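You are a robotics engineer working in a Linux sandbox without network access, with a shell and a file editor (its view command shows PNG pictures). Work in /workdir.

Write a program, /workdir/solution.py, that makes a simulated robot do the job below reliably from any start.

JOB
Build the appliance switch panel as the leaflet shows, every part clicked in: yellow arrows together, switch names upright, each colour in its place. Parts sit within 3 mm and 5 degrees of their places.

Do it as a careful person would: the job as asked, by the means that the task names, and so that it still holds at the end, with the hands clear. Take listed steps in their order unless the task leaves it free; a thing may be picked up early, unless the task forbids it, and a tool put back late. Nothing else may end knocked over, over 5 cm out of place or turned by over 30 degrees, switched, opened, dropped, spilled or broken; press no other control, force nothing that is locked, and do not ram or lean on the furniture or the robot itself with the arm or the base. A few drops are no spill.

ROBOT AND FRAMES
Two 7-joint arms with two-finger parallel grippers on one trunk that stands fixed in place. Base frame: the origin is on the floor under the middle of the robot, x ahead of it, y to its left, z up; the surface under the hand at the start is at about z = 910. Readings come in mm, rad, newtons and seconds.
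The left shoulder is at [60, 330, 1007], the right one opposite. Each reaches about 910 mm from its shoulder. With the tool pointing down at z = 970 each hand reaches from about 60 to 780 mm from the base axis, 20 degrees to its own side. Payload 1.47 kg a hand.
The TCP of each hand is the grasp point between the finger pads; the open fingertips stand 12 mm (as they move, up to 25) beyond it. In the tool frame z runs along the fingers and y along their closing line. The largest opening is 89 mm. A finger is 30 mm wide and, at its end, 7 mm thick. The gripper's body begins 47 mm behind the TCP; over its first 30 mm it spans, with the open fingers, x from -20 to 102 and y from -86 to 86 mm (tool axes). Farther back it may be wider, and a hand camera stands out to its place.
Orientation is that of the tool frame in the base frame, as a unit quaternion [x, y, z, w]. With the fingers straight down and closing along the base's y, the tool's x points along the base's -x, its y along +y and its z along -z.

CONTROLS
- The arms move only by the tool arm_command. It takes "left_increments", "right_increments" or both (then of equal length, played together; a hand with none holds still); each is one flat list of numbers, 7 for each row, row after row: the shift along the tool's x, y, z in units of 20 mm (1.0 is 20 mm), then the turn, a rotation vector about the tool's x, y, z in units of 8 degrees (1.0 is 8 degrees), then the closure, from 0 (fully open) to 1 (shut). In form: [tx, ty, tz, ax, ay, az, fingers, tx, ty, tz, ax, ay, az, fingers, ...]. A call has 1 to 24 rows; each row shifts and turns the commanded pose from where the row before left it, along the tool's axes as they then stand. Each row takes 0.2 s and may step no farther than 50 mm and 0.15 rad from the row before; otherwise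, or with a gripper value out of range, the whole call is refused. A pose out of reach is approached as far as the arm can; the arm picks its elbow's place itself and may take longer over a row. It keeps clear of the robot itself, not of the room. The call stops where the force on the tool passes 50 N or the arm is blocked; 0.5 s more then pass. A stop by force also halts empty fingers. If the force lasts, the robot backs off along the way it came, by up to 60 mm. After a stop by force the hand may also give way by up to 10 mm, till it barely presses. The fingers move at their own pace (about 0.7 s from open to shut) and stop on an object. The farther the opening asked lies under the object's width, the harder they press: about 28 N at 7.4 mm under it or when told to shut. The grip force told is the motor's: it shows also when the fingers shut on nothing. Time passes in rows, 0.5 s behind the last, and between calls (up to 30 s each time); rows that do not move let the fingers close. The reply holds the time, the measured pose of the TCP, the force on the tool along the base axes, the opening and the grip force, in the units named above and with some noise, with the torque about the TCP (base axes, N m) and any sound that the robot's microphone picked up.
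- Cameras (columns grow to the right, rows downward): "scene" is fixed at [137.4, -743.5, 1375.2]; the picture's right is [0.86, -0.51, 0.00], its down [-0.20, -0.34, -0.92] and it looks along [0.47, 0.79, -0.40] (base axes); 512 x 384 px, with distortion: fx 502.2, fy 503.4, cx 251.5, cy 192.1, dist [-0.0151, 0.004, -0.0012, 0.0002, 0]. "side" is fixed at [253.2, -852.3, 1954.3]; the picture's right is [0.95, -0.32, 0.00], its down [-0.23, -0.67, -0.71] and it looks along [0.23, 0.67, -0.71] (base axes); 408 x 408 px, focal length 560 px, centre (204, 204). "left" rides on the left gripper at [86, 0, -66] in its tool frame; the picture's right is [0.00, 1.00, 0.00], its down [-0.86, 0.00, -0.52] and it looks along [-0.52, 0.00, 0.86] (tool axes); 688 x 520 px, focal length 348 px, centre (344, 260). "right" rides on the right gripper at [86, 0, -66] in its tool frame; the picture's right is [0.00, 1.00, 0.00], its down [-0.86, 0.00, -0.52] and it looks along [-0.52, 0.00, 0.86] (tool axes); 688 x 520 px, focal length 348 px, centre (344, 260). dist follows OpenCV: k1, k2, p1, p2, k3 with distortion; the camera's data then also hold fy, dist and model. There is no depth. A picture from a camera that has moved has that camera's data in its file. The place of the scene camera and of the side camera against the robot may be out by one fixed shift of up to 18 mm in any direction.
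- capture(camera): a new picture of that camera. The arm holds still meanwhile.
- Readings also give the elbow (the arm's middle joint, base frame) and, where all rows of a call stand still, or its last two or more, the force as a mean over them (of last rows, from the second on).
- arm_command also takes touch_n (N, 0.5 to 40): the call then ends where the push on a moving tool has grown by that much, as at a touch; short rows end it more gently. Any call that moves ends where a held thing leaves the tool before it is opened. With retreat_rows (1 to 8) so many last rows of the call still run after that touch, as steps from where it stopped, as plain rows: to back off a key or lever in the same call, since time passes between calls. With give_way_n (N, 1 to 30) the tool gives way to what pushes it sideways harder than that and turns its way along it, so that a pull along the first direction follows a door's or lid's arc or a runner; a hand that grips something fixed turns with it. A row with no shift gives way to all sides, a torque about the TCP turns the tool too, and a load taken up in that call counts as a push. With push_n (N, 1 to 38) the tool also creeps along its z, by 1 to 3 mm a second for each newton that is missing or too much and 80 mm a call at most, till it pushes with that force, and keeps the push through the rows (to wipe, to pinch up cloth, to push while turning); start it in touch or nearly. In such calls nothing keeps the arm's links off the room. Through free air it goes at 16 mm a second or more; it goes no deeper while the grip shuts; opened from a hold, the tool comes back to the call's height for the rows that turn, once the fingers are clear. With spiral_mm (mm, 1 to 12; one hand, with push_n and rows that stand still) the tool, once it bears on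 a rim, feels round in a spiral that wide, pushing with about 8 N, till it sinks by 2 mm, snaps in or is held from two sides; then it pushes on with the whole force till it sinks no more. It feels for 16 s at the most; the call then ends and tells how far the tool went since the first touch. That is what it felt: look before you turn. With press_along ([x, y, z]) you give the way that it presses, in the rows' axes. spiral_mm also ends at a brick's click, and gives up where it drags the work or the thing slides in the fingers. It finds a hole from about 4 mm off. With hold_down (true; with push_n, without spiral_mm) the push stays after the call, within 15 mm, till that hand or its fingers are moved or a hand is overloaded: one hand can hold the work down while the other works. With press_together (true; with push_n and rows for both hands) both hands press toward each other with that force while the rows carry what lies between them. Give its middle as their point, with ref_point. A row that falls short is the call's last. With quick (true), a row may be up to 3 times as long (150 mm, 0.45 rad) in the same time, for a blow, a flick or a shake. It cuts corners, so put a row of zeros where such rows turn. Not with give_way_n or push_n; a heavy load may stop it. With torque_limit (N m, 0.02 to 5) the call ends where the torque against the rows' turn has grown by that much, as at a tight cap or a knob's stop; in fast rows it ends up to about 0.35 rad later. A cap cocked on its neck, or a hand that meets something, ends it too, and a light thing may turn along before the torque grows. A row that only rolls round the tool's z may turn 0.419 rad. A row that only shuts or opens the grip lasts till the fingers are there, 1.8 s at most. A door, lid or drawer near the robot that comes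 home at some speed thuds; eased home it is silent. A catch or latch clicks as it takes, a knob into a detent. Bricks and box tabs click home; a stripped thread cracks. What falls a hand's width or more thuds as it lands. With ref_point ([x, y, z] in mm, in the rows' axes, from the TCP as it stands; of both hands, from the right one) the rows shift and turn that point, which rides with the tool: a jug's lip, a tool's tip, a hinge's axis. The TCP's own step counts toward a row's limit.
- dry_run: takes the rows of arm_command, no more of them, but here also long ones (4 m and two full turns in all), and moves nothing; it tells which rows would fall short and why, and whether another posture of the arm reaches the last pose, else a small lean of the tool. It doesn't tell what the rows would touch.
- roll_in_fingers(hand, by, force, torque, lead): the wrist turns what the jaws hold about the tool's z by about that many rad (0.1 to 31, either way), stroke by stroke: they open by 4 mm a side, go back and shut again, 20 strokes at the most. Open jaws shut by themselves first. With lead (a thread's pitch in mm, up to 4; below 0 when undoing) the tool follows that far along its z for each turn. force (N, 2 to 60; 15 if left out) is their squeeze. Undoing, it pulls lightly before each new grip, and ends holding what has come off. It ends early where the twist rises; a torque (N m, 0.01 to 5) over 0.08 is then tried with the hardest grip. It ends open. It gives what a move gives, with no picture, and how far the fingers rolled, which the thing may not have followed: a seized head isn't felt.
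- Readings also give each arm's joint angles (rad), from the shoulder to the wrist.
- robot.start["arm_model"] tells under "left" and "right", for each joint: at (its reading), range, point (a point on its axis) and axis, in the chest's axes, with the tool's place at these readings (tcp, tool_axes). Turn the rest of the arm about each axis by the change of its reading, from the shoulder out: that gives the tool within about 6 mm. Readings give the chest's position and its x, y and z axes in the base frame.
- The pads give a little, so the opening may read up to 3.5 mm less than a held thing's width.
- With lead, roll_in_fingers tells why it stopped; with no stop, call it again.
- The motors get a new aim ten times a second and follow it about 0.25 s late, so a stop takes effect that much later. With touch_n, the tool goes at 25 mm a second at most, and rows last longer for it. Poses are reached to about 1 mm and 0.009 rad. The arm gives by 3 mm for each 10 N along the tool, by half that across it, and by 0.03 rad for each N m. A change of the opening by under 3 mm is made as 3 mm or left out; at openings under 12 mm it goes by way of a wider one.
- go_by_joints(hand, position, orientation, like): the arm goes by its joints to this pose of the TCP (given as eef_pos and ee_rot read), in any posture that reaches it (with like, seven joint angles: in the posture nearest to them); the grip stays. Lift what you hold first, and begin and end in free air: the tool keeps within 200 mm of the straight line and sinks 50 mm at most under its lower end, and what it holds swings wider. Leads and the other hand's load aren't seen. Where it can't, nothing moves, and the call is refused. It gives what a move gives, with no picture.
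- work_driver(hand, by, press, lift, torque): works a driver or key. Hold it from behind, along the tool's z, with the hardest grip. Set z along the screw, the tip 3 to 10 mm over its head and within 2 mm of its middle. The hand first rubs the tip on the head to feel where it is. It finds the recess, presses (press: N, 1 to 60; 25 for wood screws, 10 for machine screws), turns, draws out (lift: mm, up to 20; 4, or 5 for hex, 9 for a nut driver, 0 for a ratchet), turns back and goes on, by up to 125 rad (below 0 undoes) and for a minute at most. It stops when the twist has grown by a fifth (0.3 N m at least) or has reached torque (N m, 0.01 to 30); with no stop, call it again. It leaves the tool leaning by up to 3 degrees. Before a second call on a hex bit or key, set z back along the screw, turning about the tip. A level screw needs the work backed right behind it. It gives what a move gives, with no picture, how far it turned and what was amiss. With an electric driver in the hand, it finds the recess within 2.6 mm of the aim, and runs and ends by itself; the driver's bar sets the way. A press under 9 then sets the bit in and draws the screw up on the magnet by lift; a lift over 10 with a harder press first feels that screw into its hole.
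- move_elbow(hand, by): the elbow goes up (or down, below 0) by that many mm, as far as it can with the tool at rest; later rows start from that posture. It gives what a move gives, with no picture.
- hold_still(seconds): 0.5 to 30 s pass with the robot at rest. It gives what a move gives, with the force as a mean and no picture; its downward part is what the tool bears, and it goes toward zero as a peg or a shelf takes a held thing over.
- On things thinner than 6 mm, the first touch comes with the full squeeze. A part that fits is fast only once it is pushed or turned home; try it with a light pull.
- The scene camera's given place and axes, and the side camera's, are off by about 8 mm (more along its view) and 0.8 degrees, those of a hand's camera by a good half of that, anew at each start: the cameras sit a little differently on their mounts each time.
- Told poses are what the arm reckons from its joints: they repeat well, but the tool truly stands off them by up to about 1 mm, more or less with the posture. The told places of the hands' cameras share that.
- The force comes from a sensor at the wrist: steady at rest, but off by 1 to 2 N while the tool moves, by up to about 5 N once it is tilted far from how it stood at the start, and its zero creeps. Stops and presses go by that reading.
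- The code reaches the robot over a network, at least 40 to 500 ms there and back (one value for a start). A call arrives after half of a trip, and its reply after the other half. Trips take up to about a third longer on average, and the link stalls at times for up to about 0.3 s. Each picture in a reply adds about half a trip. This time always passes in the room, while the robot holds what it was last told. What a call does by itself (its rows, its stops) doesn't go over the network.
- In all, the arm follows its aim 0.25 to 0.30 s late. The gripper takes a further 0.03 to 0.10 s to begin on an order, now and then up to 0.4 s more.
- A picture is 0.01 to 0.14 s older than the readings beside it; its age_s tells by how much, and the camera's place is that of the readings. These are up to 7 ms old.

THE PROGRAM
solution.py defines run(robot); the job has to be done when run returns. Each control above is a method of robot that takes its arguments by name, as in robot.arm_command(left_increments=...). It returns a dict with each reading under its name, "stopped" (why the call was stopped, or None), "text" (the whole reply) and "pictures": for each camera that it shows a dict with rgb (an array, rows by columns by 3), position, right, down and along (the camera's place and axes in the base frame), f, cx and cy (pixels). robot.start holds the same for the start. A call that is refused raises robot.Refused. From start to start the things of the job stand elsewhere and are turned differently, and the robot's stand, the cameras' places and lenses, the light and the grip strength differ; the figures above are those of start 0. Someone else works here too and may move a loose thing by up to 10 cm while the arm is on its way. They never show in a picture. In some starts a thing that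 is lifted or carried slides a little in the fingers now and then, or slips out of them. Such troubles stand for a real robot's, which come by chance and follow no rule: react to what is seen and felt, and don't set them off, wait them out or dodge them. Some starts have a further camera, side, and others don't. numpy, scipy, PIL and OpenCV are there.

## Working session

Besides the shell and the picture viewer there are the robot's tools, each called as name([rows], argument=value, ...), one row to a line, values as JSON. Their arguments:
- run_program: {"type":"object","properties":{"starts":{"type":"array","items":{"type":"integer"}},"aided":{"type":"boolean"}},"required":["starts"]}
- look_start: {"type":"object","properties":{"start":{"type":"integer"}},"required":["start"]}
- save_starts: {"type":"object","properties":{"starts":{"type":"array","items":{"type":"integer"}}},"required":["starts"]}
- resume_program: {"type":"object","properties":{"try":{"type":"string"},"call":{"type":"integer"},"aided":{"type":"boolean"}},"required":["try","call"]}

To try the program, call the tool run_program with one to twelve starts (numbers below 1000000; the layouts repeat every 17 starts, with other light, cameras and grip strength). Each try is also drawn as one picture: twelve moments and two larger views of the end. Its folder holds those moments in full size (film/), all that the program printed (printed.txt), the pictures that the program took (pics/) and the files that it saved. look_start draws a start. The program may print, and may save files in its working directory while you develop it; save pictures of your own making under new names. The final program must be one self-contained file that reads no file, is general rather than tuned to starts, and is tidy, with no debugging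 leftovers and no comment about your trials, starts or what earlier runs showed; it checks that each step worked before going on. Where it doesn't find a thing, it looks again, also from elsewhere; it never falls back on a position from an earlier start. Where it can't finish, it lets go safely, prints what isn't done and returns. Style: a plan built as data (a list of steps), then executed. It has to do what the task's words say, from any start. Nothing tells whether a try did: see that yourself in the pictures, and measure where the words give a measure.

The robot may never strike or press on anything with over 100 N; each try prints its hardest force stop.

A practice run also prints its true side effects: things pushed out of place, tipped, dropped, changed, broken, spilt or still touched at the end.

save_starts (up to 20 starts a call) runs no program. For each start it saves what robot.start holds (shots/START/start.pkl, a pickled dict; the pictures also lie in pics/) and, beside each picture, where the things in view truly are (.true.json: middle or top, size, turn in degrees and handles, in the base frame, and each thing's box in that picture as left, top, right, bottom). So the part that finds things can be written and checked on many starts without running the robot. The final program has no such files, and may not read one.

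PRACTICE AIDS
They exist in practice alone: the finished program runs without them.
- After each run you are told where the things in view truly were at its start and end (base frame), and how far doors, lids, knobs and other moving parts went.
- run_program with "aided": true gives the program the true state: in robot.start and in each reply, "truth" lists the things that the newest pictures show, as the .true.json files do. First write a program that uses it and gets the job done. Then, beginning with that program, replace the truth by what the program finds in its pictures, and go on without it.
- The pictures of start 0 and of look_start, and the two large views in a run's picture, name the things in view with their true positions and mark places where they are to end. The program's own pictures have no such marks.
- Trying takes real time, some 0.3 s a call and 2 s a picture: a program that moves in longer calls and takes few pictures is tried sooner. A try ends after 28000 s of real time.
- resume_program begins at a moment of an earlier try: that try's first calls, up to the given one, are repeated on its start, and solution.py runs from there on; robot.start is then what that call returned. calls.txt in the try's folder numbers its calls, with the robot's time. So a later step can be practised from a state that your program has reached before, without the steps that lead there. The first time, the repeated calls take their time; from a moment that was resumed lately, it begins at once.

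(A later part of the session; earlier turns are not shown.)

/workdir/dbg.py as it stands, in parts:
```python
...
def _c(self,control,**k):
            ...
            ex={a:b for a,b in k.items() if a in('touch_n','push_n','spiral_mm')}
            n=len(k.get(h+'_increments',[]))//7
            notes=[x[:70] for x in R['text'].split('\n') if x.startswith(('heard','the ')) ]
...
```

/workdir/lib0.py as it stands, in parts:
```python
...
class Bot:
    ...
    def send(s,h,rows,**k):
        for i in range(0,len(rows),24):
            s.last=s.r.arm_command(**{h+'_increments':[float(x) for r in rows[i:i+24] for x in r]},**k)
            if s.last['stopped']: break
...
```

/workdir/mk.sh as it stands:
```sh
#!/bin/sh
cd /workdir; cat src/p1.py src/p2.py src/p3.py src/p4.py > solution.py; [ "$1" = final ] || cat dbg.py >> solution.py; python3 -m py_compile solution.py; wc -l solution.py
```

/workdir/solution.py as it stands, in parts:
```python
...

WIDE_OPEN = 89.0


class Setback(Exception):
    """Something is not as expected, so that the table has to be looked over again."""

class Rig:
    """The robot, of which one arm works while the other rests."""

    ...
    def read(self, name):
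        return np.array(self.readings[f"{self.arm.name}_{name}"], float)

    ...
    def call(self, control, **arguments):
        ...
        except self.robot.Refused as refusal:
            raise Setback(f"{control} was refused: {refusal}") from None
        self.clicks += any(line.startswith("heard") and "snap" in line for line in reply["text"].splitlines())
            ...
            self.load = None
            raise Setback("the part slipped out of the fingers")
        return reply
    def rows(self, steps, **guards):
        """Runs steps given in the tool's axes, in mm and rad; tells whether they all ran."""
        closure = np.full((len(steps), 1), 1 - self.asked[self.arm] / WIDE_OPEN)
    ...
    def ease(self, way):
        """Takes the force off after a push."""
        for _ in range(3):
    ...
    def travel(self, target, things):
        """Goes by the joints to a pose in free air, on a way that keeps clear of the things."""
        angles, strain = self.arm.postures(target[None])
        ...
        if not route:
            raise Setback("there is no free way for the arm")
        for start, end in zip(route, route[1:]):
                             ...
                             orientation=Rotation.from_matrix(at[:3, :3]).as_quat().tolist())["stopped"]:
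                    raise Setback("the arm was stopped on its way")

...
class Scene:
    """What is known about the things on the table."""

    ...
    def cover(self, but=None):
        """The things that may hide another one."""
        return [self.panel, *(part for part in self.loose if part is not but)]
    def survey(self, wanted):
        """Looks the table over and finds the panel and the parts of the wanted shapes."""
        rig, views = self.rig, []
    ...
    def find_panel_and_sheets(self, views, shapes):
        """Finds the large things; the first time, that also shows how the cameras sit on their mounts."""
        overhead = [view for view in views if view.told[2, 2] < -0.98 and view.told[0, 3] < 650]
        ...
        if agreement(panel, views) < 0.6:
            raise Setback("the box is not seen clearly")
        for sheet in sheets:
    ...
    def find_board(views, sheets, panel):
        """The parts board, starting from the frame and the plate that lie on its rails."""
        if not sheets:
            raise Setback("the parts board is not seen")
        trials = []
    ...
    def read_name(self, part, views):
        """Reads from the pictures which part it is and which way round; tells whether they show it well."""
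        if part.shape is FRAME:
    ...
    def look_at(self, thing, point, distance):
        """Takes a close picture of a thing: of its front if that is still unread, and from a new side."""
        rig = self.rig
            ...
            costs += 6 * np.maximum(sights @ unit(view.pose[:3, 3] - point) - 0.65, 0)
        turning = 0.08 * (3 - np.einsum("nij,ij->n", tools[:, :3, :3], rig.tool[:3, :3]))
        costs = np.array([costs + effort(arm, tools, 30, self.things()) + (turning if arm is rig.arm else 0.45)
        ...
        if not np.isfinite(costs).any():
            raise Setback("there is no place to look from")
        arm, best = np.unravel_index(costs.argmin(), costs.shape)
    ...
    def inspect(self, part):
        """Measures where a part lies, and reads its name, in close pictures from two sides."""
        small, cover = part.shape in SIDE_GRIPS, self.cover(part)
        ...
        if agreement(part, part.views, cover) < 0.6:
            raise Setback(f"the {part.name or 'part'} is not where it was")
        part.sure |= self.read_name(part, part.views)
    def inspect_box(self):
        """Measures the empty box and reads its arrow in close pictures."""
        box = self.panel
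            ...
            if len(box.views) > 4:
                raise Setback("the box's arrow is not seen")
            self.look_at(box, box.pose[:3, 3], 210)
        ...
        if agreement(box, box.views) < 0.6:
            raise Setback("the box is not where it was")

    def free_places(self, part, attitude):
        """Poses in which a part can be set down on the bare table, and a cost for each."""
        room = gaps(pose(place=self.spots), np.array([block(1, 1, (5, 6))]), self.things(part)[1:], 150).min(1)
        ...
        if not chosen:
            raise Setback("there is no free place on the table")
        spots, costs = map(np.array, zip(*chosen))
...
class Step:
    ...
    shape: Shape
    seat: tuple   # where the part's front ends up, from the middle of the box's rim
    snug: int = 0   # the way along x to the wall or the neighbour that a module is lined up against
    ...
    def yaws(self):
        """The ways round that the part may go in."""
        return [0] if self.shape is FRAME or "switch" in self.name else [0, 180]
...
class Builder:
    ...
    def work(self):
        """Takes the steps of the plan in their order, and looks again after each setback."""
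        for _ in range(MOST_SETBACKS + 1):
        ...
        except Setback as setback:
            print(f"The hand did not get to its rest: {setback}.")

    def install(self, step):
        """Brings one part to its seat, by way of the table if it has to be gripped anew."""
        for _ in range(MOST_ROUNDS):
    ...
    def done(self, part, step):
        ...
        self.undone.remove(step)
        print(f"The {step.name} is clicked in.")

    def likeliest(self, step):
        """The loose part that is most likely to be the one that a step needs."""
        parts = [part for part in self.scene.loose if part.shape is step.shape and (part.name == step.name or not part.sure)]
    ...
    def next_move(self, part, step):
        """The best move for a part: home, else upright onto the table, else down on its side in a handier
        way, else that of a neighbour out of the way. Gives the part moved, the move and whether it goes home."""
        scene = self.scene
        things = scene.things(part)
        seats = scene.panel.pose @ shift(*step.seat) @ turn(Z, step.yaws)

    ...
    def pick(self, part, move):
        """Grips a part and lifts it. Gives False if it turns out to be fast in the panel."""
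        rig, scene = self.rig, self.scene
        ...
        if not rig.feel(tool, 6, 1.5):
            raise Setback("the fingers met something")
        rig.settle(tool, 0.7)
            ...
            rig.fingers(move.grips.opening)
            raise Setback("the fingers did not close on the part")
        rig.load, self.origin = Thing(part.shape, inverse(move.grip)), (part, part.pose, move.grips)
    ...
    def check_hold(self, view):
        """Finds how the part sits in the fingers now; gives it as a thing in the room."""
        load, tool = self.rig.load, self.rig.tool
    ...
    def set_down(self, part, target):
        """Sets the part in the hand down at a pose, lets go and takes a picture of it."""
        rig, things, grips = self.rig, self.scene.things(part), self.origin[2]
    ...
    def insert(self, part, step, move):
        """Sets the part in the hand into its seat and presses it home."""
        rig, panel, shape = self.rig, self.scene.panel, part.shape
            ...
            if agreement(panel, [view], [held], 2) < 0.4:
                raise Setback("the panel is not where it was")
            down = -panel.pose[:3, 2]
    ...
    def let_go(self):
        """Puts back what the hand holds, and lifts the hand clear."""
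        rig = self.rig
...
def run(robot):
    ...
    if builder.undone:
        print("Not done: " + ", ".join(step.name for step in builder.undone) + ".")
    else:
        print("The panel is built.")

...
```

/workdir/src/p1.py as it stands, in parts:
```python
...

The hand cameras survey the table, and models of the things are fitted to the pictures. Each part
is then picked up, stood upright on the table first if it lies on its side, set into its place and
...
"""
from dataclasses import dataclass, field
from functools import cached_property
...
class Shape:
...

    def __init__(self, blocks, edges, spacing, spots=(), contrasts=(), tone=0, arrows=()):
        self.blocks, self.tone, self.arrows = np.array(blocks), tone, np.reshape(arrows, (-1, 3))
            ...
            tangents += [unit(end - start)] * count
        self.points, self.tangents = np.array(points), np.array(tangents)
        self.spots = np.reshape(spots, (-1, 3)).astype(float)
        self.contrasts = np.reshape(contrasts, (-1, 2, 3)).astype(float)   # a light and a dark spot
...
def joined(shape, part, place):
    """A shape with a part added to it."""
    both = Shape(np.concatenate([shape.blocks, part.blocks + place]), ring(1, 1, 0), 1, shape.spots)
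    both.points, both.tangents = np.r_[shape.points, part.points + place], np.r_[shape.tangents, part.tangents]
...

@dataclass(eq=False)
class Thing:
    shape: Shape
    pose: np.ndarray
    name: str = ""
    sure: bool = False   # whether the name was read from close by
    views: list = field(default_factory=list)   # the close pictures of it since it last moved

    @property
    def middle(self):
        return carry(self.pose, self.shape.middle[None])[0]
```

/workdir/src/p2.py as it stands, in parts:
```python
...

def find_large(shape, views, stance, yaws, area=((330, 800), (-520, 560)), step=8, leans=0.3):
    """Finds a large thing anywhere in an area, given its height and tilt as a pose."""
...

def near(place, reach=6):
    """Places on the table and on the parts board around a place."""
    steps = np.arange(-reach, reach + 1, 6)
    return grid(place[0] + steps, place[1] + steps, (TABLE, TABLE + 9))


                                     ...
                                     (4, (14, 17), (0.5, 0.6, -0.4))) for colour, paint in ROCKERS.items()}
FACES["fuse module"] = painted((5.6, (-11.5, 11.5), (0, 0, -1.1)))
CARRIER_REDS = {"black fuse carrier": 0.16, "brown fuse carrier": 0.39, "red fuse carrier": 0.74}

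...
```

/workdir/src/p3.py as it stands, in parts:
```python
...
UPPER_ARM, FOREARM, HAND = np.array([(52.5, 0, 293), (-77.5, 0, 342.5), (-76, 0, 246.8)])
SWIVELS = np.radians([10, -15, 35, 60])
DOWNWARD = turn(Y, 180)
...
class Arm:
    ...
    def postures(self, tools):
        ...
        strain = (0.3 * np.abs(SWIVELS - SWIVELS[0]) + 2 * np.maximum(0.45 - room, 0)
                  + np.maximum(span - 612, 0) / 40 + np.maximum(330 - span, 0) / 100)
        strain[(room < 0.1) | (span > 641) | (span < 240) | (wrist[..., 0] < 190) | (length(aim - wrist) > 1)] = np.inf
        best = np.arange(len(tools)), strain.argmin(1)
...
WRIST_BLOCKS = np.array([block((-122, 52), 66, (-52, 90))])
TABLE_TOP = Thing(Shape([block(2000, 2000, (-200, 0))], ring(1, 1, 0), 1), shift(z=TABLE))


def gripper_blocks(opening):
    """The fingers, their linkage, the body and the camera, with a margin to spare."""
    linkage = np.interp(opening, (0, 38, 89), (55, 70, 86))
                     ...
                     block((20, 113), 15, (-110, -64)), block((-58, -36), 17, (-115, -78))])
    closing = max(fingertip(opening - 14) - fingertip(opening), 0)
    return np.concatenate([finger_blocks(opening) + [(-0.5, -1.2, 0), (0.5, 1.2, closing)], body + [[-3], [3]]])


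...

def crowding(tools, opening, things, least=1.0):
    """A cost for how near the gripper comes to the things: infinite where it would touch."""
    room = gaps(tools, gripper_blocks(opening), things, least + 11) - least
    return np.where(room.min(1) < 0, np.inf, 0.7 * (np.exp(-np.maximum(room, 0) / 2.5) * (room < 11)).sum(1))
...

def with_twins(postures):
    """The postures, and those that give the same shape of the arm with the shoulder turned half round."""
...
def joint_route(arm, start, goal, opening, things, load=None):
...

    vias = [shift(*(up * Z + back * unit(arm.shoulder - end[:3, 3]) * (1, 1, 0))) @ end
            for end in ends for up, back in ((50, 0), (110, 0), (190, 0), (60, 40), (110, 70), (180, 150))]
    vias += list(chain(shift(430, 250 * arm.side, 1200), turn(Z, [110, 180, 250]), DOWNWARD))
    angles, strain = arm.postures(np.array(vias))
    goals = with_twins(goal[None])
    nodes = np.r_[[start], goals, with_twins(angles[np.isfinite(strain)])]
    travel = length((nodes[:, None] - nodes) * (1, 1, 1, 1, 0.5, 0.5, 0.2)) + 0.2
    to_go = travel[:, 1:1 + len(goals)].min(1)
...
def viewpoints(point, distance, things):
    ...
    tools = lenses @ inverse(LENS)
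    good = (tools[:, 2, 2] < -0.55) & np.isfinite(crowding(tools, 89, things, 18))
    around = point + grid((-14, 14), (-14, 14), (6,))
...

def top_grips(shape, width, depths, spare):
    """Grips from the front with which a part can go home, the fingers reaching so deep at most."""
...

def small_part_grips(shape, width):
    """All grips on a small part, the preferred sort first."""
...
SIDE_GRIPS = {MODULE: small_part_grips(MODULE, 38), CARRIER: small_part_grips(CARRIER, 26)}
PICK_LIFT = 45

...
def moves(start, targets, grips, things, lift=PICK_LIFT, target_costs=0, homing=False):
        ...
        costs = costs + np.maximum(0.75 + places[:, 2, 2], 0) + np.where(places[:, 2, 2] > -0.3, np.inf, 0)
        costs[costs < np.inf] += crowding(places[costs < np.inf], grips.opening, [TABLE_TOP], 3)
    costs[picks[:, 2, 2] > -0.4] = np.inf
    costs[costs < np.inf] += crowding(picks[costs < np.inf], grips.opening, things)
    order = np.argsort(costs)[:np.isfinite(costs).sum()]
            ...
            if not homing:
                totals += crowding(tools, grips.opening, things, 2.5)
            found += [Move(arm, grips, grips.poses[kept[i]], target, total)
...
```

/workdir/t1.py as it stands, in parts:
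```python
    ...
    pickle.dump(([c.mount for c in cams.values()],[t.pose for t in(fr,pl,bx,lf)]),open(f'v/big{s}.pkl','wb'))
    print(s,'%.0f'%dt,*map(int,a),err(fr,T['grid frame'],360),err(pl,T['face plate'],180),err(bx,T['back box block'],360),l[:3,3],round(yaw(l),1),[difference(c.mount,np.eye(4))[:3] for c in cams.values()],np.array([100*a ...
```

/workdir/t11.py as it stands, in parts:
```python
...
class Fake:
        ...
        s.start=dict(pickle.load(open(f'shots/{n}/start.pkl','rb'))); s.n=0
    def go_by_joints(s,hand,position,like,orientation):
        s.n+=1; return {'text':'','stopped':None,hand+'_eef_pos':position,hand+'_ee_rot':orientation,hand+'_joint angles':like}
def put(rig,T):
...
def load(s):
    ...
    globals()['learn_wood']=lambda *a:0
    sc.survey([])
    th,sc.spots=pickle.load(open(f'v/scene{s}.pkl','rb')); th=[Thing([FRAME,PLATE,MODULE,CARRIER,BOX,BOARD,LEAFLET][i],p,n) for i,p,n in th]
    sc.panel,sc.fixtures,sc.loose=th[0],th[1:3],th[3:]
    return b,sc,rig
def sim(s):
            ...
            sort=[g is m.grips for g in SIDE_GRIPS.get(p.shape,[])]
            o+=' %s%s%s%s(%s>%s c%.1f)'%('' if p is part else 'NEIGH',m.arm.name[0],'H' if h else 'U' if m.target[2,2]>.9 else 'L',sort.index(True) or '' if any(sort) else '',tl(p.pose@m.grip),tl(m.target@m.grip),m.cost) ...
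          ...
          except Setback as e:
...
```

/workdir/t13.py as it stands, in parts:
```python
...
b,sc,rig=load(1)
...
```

View /workdir/v/m.png

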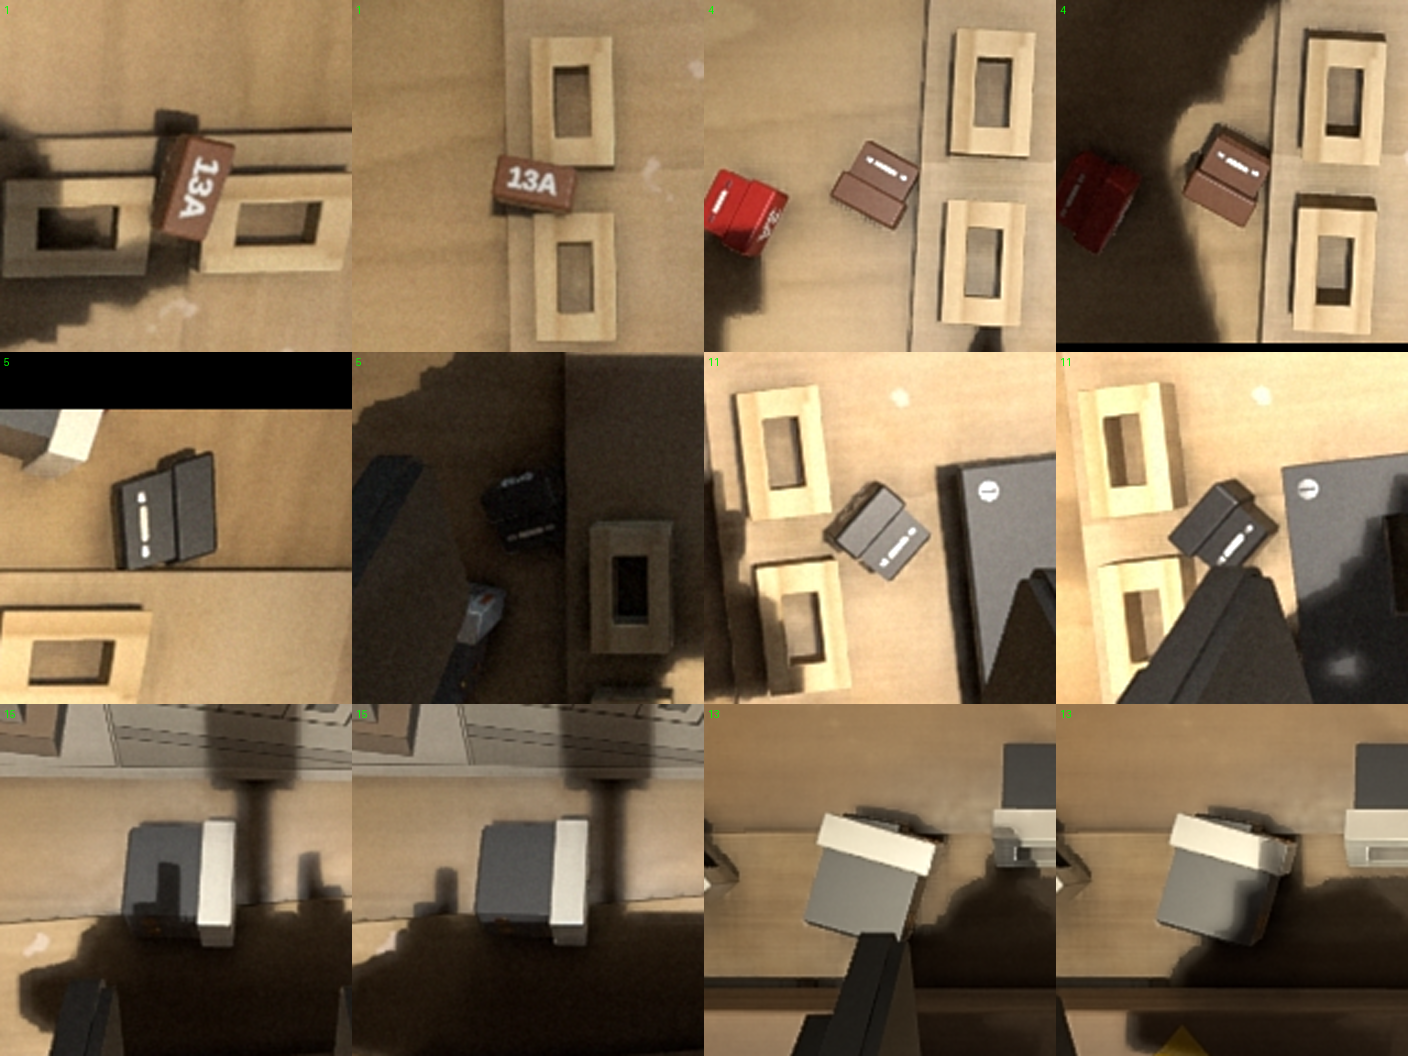

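```bash
cd /workdir; cat > t16.py <<'E'
import t11
from t11 import *
_jr=t11.joint_route
def jr(arm,start,goal,opening,things,load=None):
    r=_jr(arm,start,goal,opening,things,load)
    if r is None:
        Q=np.array([start,goal]); T=arm.links(Q)[2]
        print('FAIL',arm.name,'load',load is not None,'open',opening); print(np.round(Q,2).tolist()); print(T[:,:3,3],T[:,:3,2].round(2).tolist(),T[:,:3,0].round(2).tolist())
        print('grip',gaps(T,gripper_blocks(opening),things).min(1),'arm',arm_gap(arm,Q,things))
        for e in T:
            vias=np.array([shift(*(up * Z + back * unit(arm.shoulder - e[:3, 3]) * (1, 1, 0))) @ e for up, back in ((50, 0), (110, 0), (190, 0), (60, 40), (110, 70), (180, 150))])
            a,c=arm.postures(vias); print(np.round(np.c_[a,c],1))
        raise SystemExit
    return r
t11.joint_route=jr
for s in map(int,sys.argv[1:]):
    try: sim(s)
    except SystemExit: pass
E
export OMP_NUM_THREADS=1 OPENBLAS_NUM_THREADS=1; (python3 t16.py 0 4 > v/a.txt &); python3 t16.py 2 10; cat v/a.txt
```

```text
FAIL left load True open 26.0
[[-1.62, 1.0, 1.67, 2.28, -2.05, 0.67, 1.26], [1.3, -0.38, -0.38, 2.31, -0.41, 1.49, -0.68]]
[[636.  378.6 984.8]
 [311.6 140.5 991. ]] [[0.83, 0.05, -0.56], [0.07, 0.38, -0.92]] [[0.56, 0.01, 0.83], [-0.16, -0.91, -0.38]]
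grip [30. 30.] arm [30. 30.]
[[ 1.5 -1.  -1.4  2.3 -1.9  0.7  1.1  0.3]
 [ 1.4 -0.9 -1.2  2.2 -1.7  0.7  1.   0.3]
 [ 1.4 -0.9 -1.1  2.1 -1.4  0.8  0.8  0.3]
 [ 1.3 -1.  -1.2  2.4 -1.8  0.7  1.1  0.3]
 [ 1.2 -1.  -1.   2.4 -1.6  0.7  1.   0.3]
 [ 0.9 -1.1 -0.7  2.5 -1.2  0.8  0.8  0.3]]
[[ 1.3 -0.4 -0.3  2.2 -0.4  1.6 -0.7  0. ]
 [ 1.3 -0.4 -0.3  2.  -0.4  1.8 -0.8  0. ]
 [ 1.3 -0.3 -0.3  1.7 -0.4  2.  -0.8  0. ]
 [ 1.2 -0.5 -0.2  2.3 -0.4  1.7 -0.7  0. ]
 [ 1.2 -0.6 -0.2  2.2 -0.4  1.9 -0.7  0. ]
 [ 1.3 -0.7 -0.1  2.1 -0.3  2.2 -0.7  inf]]
10 t38 246 grif: | reds: lU(-38>52 c1.0) | blus: lL(-8>-8 c1.1) rU(52>-38 c0.8) | blas: lL(23>23 c0.7) rU(-30>60 c1.0) | fusm: rU(59>-30 c1.0) | fusm: rU(53>-38 c0.9) | fusm: rU(-38>52 c1.2) | facp: | brof: lL(14>22 c2.4) lU(60>-30 c2.7) | blaf: lL(37>38 c2.9) lU(60>-30 c2.7) | redf: lU(-14>68 c2.3)
FAIL right load False open 52.0
[[-0.37, -0.54, -0.13, 1.75, -0.07, 1.93, -1.02], [0.11, 0.55, 1.46, 1.86, -1.1, 1.4, -1.27]]
[[ 280.  -480.  1230. ]
 [ 296.1  160.   989.3]] [[0.0, -0.0, -1.0], [0.5, -0.0, -0.87]] [[0.87, 0.5, -0.0], [-0.87, -0.0, -0.5]]
grip [30.  26.3] arm [30. 30.]
[[-0.3 -0.4 -0.1  1.5 -0.1  2.1 -1.   0. ]
 [-0.2 -0.2 -0.2  1.1 -0.1  2.3 -1.   0. ]
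 [-0.9  0.1  0.5  0.4 -0.1  2.6 -1.1  inf]
 [-0.9 -0.5  0.2  1.5  0.1  2.1 -1.3  0.1]
 [-0.4 -0.4 -0.1  1.2 -0.1  2.3 -1.   inf]
 [-0.2 -0.1 -0.3  0.4 -0.1  2.8 -1.1  inf]]
[[ 0.1  0.9  1.8  1.7 -1.3  1.8 -1.2  0.3]
 [ 0.4  0.2  1.1  1.7 -0.7  1.4 -1.6  inf]
 [ 0.6  0.2  0.8  1.4 -0.6  1.6 -1.7  inf]
 [ 2.7 -0.2 -1.3  1.9 -0.7  1.2 -1.5  inf]
 [ 2.2 -0.2 -0.7  1.9 -0.7  1.4 -1.6  inf]
 [ 1.8 -0.4 -0.3  1.9 -0.6  1.6 -1.6  inf]]
FAIL left load True open 38.0
[[-1.46, 0.99, 1.6, 2.11, -1.81, 0.59, 0.99], [0.72, -0.29, -0.53, 2.26, 0.37, 1.55, 0.85]]
[[ 676.2  352.5 1000.7]
 [ 332.5  178.6 1000. ]] [[0.79, -0.07, -0.61], [-0.47, -0.39, -0.79]] [[0.6, -0.05, 0.8], [0.61, 0.51, -0.61]]
grip [30. 30.] arm [30. 30.]
[[-1.5  1.   1.7  2.1 -1.6  0.6  0.9  0.3]
 [-1.5  0.9  1.8  2.  -1.5  0.7  0.7  0.3]
 [ 1.6 -0.8 -1.2  1.9 -1.3  0.8  0.6  0.3]
 [ 1.5 -1.  -1.3  2.2 -1.6  0.6  0.9  0.3]
 [ 1.4 -0.9 -1.1  2.2 -1.4  0.7  0.8  0.3]
 [ 0.7 -0.8 -0.6  2.4 -0.7  0.5  0.4  0.3]]
[[ 0.7 -0.3 -0.5  2.1  0.4  1.7  0.9  0. ]
 [ 0.6 -0.3 -0.4  2.   0.4  1.8  1.   0. ]
 [ 0.7 -0.3 -0.5  1.7  0.5  2.   1.1  0. ]
 [ 0.5 -0.4 -0.3  2.2  0.4  1.7  0.9  0. ]
 [ 0.3 -0.5 -0.2  2.2  0.4  1.9  0.9  0. ]
 [ 0.1 -0.6 -0.1  2.   0.4  2.2  0.9  0. ]]
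```

```bash
cd /workdir; cat > rl.py <<'E'
import time,sys,pickle,glob,json
exec(''.join(open(f'src/p{i}.py').read() for i in(1,2,3,4)))
from PIL import Image
from mont import mont
np.set_printoptions(precision=1,suppress=True,linewidth=200)
class Run:
    def __init__(s,n):
        s.d=glob.glob('runs/%03d_*'%n)[0]; s.pics,s.state=pickle.load(open(s.d+'/pics.pkl','rb'))[:2]
        s.cams={}
        for i,h in enumerate(('left','right')):
            c=s.cams[h]=Camera(); c.mount=s.state[0][0][i]; c.wood_tint,c.wood_light=s.state[0][1][i]
        s.files=[(np.array(json.load(open(f))['position']),f[:-5]+'.png') for f in sorted(glob.glob(s.d+'/pics/*.json')) if 'true' not in f and ('left' in f or 'right' in f)]
    def view(s,n):
        p=s.pics[n]; T=p['told']; c=[(abs(i-n-2),f) for i,(q,f) in enumerate(s.files) if length(q-T[:3,3])<0.06]; f=min(c)[1]
        v=View(dict(rgb=np.array(Image.open(f).convert('RGB')),position=T[:3,3],right=T[:3,0],down=T[:3,1],along=T[:3,2],f=347.5,cx=344,cy=260),s.cams[p['hand']],p['tool'],p['opening']); v.truth=p['truth']; v.n=n; v.info=p; return v
def draw(v,things):
    im=v.rgb.copy()
    for t,col in zip(things,((0,255,0),(255,0,255),(0,200,255))*9):
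        P=carry(t.pose,t.shape.points); ok=~v.hidden(P,things)
        for q in v.project(P)[ok]: cv2.circle(im,(int(q[0]*8),int(q[1]*8)),9,col,-1,cv2.LINE_AA,3)
    return im
E
cat > t17.py <<'E'
from rl import *
R=Run(18); V=[R.view(n) for n in range(88,108)]
pt=np.array([297,186,925.])
for v in V: print(v.n,v.pose[:3,3],v.project(pt[None])[0],v.hidden(pt+grid((-12,12),(-12,12),(0,)),[]).sum())
print(np.array(blobs(V,[],((270,860),(-600,590)),(14,23,36))))
mont([cv2.resize(V[i].rgb,(458,346)) for i in (10,17,18,19,0,8)],'v/m.png',3)
E
python3 t17.py
```

```text
88 [ 415.6 -204.7 1215.9] [-129.1  401.3] 4
89 [ 555.3 -424.4 1196.8] [-447.8  596.7] 4
90 [ 725.7 -424.1 1196.5] [-441.   812.5] 4
91 [ 725.1 -235.  1196.3] [-201.6  813.7] 4
92 [ 725.7  -44.8 1196.5] [ 45.8 808.7] 4
93 [ 555.9  -44.5 1196.6] [ 46.8 591.4] 4
94 [ 555.8 -234.3 1197.3] [-196.7  591.5] 4
95 [ 535.9 -300.9 1175.4] [538.7 546.9] 4
96 [ 532.1 -102.4 1175.2] [-370.3 -834.6] 4
97 [ 507.4 -156.9 1222.7] [ 104652.4 -138382.2] 4
98 [ 416.3  192.2 1202.2] [345.7 403.5] 0
99 [ 556.2  413.2 1181.9] [634.5 601.2] 4
100 [ 726.6  412.5 1182.8] [628.2 821.1] 4
101 [ 726.2  222.8 1182.4] [380.3 823.1] 4
102 [ 726.8   32.1 1182.7] [128.4 820.9] 4
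103 [ 556.6   32.6 1182.7] [130.9 597.6] 4
104 [ 556.1  222.3 1182.3] [385.  602.6] 4
105 [ 534.9  282.9 1161.7] [ 16.3 245.2] 1
106 [ 532.6   94.4 1161.7] [662.9 247.5] 1
107 [ 518.4  146.2 1213.9] [ 18374.9 -76945.1] 4
[[ 600. -189.  922.]
 [ 609. -297.  922.]
 [ 570. -189.  922.]
 [ 585. -300.  922.]
 [ 549. -198.  922.]
 [ 555. -297.  922.]
 [ 498. -195.  922.]
 [ 525. -192.  922.]
 [ 483. -213.  922.]
 [ 552. -273.  922.]
 [ 546. -222.  922.]
 [ 549. -249.  922.]
 [ 612. -264.  922.]
 [ 531. -303.  922.]
 [ 609. -222.  922.]
 [ 492. -294.  922.]
 [ 486. -270.  922.]
 [ 483. -237.  922.]
 [ 564. -102.  922.]
 [ 828. -144.  922.]
 [ 816.   -6.  922.]
 [ 813.   21.  922.]
 [ 519.  426.  922.]
 [ 858.  252.  922.]]
```

View /workdir/v/m.png

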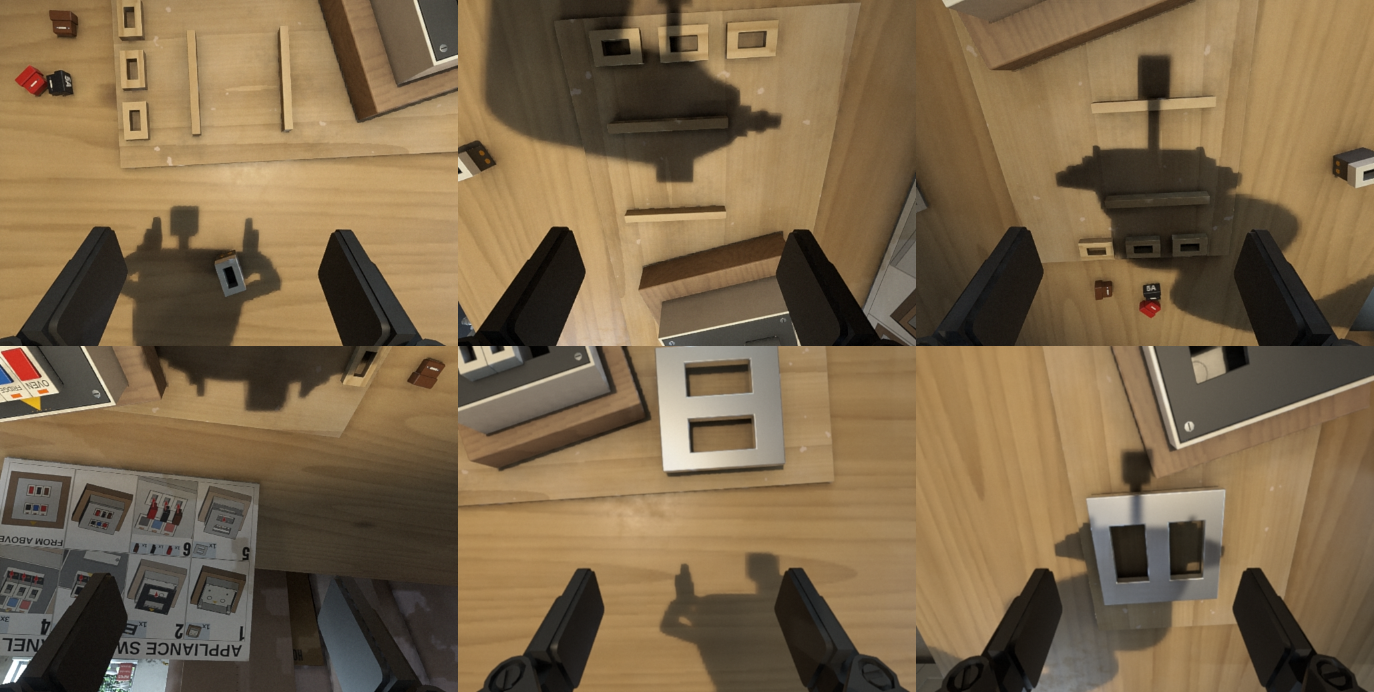

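```bash
cd /workdir; cp -r src src_v1; python3 - <<'E'
def sub(s,a,b,n=1):
    assert s.count(a)>=1,a
    return s.replace(a,b) if n==0 else s.replace(a,b,n)
# ---------------- p1
s=open('src/p1.py').read()
s=sub(s,"        self.points, self.tangents = np.array(points), np.array(tangents)\n","        self.points, self.tangents = np.reshape(points, (-1, 3)), np.reshape(tangents, (-1, 3))\n")
s=sub(s,"def __init__(self, blocks, edges, spacing, spots=()","def __init__(self, blocks, edges=(), spacing=1, spots=()")
s=sub(s,"Shape(np.concatenate([shape.blocks, part.blocks + place]), ring(1, 1, 0), 1, shape.spots)","Shape(np.concatenate([shape.blocks, part.blocks + place]), spots=shape.spots)")
open('src/p1.py','w').write(s)
# ---------------- p2
s=open('src/p2.py').read()
s=sub(s,'''def find_large(''','''def refit(thing, guesses, view, belief, others=()):
    """Fits a thing that may have shifted a little to one picture, starting from many guesses."""
    shape, before = thing.shape, thing.pose
    starts = distinct(shape, guesses, likeness(shape, guesses, [view], 5), 8, 2.5)
    trials = [Thing(shape, at) for at in (before, *starts)]
    for trial in trials:
        align([trial], [view], [belief], (4, 3, 2), others)
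    poses = np.array([trial.pose for trial in trials])
    moved = np.array([length(difference(at, before) * np.repeat([0.006, 0.6], 3)) for at in poses])
    scores = [agreement(trial, [view], others) for trial in trials] + 0.5 * likeness(shape, poses, [view], 2) - moved
    thing.pose = poses[scores.argmax()]
    return agreement(thing, [view], others, 2)


def find_large(''')
s=sub(s,'''def near(place, reach=6):
    """Places on the table and on the parts board around a place."""
    steps = np.arange(-reach, reach + 1, 6)
    return grid(place[0] + steps, place[1] + steps, (TABLE, TABLE + 9))
''','''def near(place, reach=6, heights=(TABLE, TABLE + 9)):
    """Places around a place, by default on the table and on the parts board."""
    steps = np.arange(-reach, reach + 1, 6)
    return grid(place[0] + steps, place[1] + steps, heights)
''')
open('src/p2.py','w').write(s)
# ---------------- p3
s=open('src/p3.py').read()
s=sub(s,"Shape([block(2000, 2000, (-200, 0))], ring(1, 1, 0), 1)","Shape([block(2000, 2000, (-200, 0))])")
s=sub(s,'''                  + np.maximum(span - 612, 0) / 40 + np.maximum(330 - span, 0) / 100)''','''                  + np.maximum(span - 612, 0) / 40 + np.maximum(330 - span, 0) / 100
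                  + np.maximum(225 - wrist[..., 0], 0) / 50)''')
s=sub(s,'''    vias = [shift(*(up * Z + back * unit(arm.shoulder - end[:3, 3]) * (1, 1, 0))) @ end
            for end in ends for up, back in ((50, 0), (110, 0), (190, 0), (60, 40), (110, 70), (180, 150))]
    vias += list(chain(shift(430, 250 * arm.side, 1200), turn(Z, [110, 180, 250]), DOWNWARD))
    angles, strain = arm.postures(np.array(vias))
    goals = with_twins(goal[None])
    nodes = np.r_[[start], goals, with_twins(angles[np.isfinite(strain)])]
''','''    vias = [shift(*(up * Z + back * unit(arm.shoulder - end[:3, 3]) * (1, 1, 0))) @ end
            for end in ends for up, back in DETOURS]
    angles, strain = arm.postures(np.array(vias))
    raised = [(swing, 0, 0.4 - swing, 1.3, 0, 1.8, (start[6] + goal[6]) / 2) for swing in (-1.4, 0, 1.4)]
    goals = with_twins(goal[None])
    nodes = np.r_[[start], goals, with_twins(angles[np.isfinite(strain)]), raised]
''')
s=sub(s,'''def with_twins(''','''DETOURS = (50, 0), (110, 0), (190, 0), (60, 40), (110, 70), (180, 150), (60, -40), (130, -80)   # up, back


def with_twins(''')
s=sub(s,'''def gripper_blocks(opening):
    """The fingers, their linkage, the body and the camera, with a margin to spare."""''','''def gripper_blocks(opening, closed=None):
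    """The fingers with the way that they close, their linkage, the body and the camera, with a margin."""''')
s=sub(s,'''    closing = max(fingertip(opening - 14) - fingertip(opening), 0)
    return np.concatenate([finger_blocks(opening) + [(-0.5, -1.2, 0), (0.5, 1.2, closing)], body + [[-3], [3]]])
''','''    fingers = finger_blocks(opening) + [(-0.5, -1.2, 0), (0.5, 1.2, 0)]
    if closed:
        tips = finger_blocks(closed)[:2]
        fingers[:2] = np.stack([np.minimum(fingers[:2, 0], tips[:, 0]), np.maximum(fingers[:2, 1], tips[:, 1])], 1)
    return np.concatenate([fingers, body + [[-3], [3]]])
''')
s=sub(s,'''def crowding(tools, opening, things, least=1.0):
    """A cost for how near the gripper comes to the things: infinite where it would touch."""
    room = gaps(tools, gripper_blocks(opening), things, least + 11) - least''','''def crowding(tools, gripper, things, least=1.0):
    """A cost for how near the gripper's blocks come to the things: infinite where they would touch."""
    room = gaps(tools, gripper, things, least + 11) - least''')
s=sub(s,"crowding(tools, 89, things, 18)","crowding(tools, gripper_blocks(WIDE_OPEN), things, 18)")
s=sub(s,"SWIVELS = np.radians","WIDE_OPEN = 89.0\nSWIVELS = np.radians")
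a=s.index("@dataclass\nclass Grips"); b=s.index("def top_grips")
s=s[:a]+'''@dataclass
class Grips:
    """Ways to grip a thing across one width, as poses of the tool in the thing's frame."""
    poses: np.ndarray
    costs: np.ndarray
    width: float
    opening: float   # of the fingers as they come
    square: bool = True   # whether the jaws meet the thing's faces squarely, and so do not turn it

    @property
    def gripper(self):
        return gripper_blocks(self.opening, self.width)


def pad_on(face, tips):
    """For poses of the fingertips, the share of a face's points that the pads cover."""
    points = carry(inverse(tips), face)
    return ((np.abs(points[..., 0]) < 14.5) & (points[..., 2] < -0.3) & (points[..., 2] > -30)).mean(1)


def side_grips(blocks, spare, across=np.eye(4), aside=0, least=50):
    """Grips on blocks from all round, closing along the y of across, the pads covering at least so many mm2.

    Those cost least that would still hold well after the thing slid toward the fingertips.
    """
    points = carry(inverse(across), corners(blocks)).reshape(-1, 3)
    (low, high), sizes = (points.min(0), points.max(0)), np.ptp(points, axis=0)
    face = grid(np.linspace(low[0], high[0], 12), (0,), np.linspace(low[2], high[2], 12))
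    tips = chain(shift(*(low + high) / 2), turn(Y, np.arange(0, 360, 7.5)), turn(Z, [0, 180]),
                 pose(place=grid(np.arange(-12, 13, 6), (0,), np.arange(-2, 15, 2))))
    covered, after_slide = (pad_on(face, tips @ shift(z=-slide)) * sizes[0] * sizes[2] for slide in (0, 6))
    firm = covered > least
    poses = across @ shift(y=aside) @ tips[firm] @ shift(z=-fingertip(sizes[1]))
    return Grips(poses, 25 / covered[firm] + 45 / (after_slide[firm] + 30), sizes[1], sizes[1] + spare)


def rough_grips(part):
    """Grips with level jaws at any angle to a part's faces, for where there is no room for a square one."""
    for yaw in range(0, 180, 15):
        grips = side_grips(part.shape.blocks, 9, inverse(part.pose) @ shift(*part.middle) @ turn(Z, yaw), least=110)
        yield replace(grips, costs=grips.costs + grips.width / 20, square=False)


'''+s[b:]
a=s.index("def small_part_grips"); b=s.index("PICK_LIFT = 45")
s=s[:a]+'''def small_part_grips(shape):
    """The square grips on a small part, the best sort first: on its head's ends, then across all of it."""
    head = shape.blocks[:1]
    return [side_grips(head, 14), side_grips(head, 11, aside=3), side_grips(head, 11, aside=-3),
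            side_grips(shape.blocks, 16, turn(X, 90)), side_grips(shape.blocks, 14, turn(Z, 90))]


HOME_GRIPS = {FRAME: top_grips(FRAME, 32.6, (15, 10, 3.8), 14), PLATE: top_grips(PLATE, 26.2, (8.5,), 16),
              MODULE: top_grips(MODULE, 38, (9,), 12), CARRIER: top_grips(CARRIER, 26, (9,), 12)}
SIDE_GRIPS = {MODULE: small_part_grips(MODULE), CARRIER: small_part_grips(CARRIER)}
'''+s[b:]
s=sub(s,"crowding(places[costs < np.inf], grips.opening, [TABLE_TOP], 3)","crowding(places[costs < np.inf], grips.gripper, [TABLE_TOP], 2)")
s=sub(s,"crowding(picks[costs < np.inf], grips.opening, things)","crowding(picks[costs < np.inf], grips.gripper, things)")
s=sub(s,"crowding(tools, grips.opening, things, 2.5)","crowding(tools, grips.gripper, things, 2)")
open('src/p3.py','w').write(s)
s=open('src/p1.py').read()
s=sub(s,"import dataclass, field","import dataclass, field, replace")
open('src/p1.py','w').write(s)
E
cat > src/p4.py <<'E'


# ------------------------------------------------------------------------------------ the robot

class Setback(Exception):
    """Something is not as expected, so that the table has to be looked over again."""


class Slip(Setback):
    """The part has left the fingers."""


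class Rig:
    """The robot, of which one arm works while the other rests."""

    def __init__(self, robot):
        self.robot, self.readings, self.arm = robot, robot.start, ARMS[1]
        self.cameras = {arm: Camera() for arm in ARMS}
        self.asked = {arm: WIDE_OPEN for arm in ARMS}
        self.load = None   # what the fingers hold, with its pose in the tool's frame
        self.clicked = False

    def read(self, name):
        return np.array(self.readings[f"{self.arm.name}_{name}"], float)

    @property
    def tool(self):
        return pose(Rotation.from_quat(self.read("ee_rot")).as_matrix(), self.read("eef_pos"))

    def call(self, control, **arguments):
        try:
            reply = getattr(self.robot, control)(**arguments)
        except self.robot.Refused as refusal:
            raise Setback(f"{control} was refused: {refusal}") from None
        self.clicked |= any(line.startswith("heard") and "snap" in line for line in reply["text"].splitlines())
        self.readings = {**self.readings, **reply}
        if self.load and self.read("opening") < 5:
            self.load = None
            raise Slip("the part slipped out of the fingers")
        return reply

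    def rows(self, steps, **guards):
        """Runs steps given in the tool's axes, in mm and rad; tells whether they all ran."""
        closure = np.full((len(steps), 1), 1 - self.asked[self.arm] / WIDE_OPEN)
        rows = np.c_[steps / np.repeat([20, np.radians(8)], 3), closure].ravel().tolist()
        return not self.call("arm_command", **{self.arm.name + "_increments": rows}, **guards)["stopped"]

    def line(self, target, step=20, **guards):
        gap = difference(target, self.tool)
        count = int(np.clip(max(length(gap[:3]) / step, length(gap[3:]) / 0.1) + 1, 1, 24))
        way = nudged(self.tool, gap * np.linspace(0, 1, count + 1)[:, None])
        return self.rows(np.array([difference(at, np.eye(4)) for at in inverse(way[:-1]) @ way[1:]]), **guards)

    def settle(self, target, within, tries=3):
        """Goes to a pose nearby; small corrections are halved, since the arm overshoots them."""
        for _ in range(tries):
            gap = difference(target, self.tool)
            miss = max(length(gap[:3]), 60 * length(gap[3:]))
            if miss > within:
                self.line(target if miss > 2.5 else nudged(self.tool, 0.55 * gap), 10)

    def feel(self, target, force, within):
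        """Goes toward a pose until something is touched; tells whether it got close to the pose."""
        for _ in range(2):
            if self.line(target, 2.5, touch_n=force) or length(target[:3, 3] - self.tool[:3, 3]) < within:
                return True
        return False

    def rise(self, height):
        self.line(shift(z=height) @ self.tool, 15)

    def push(self, force, way, count, sideways=0.0, **guards):
        """Presses along a direction for so many rows, each of which may also step sideways."""
        axes = self.tool[:3, :3]
        steps = np.c_[np.broadcast_to(sideways, (count, 3)) @ axes, np.zeros((count, 3))]
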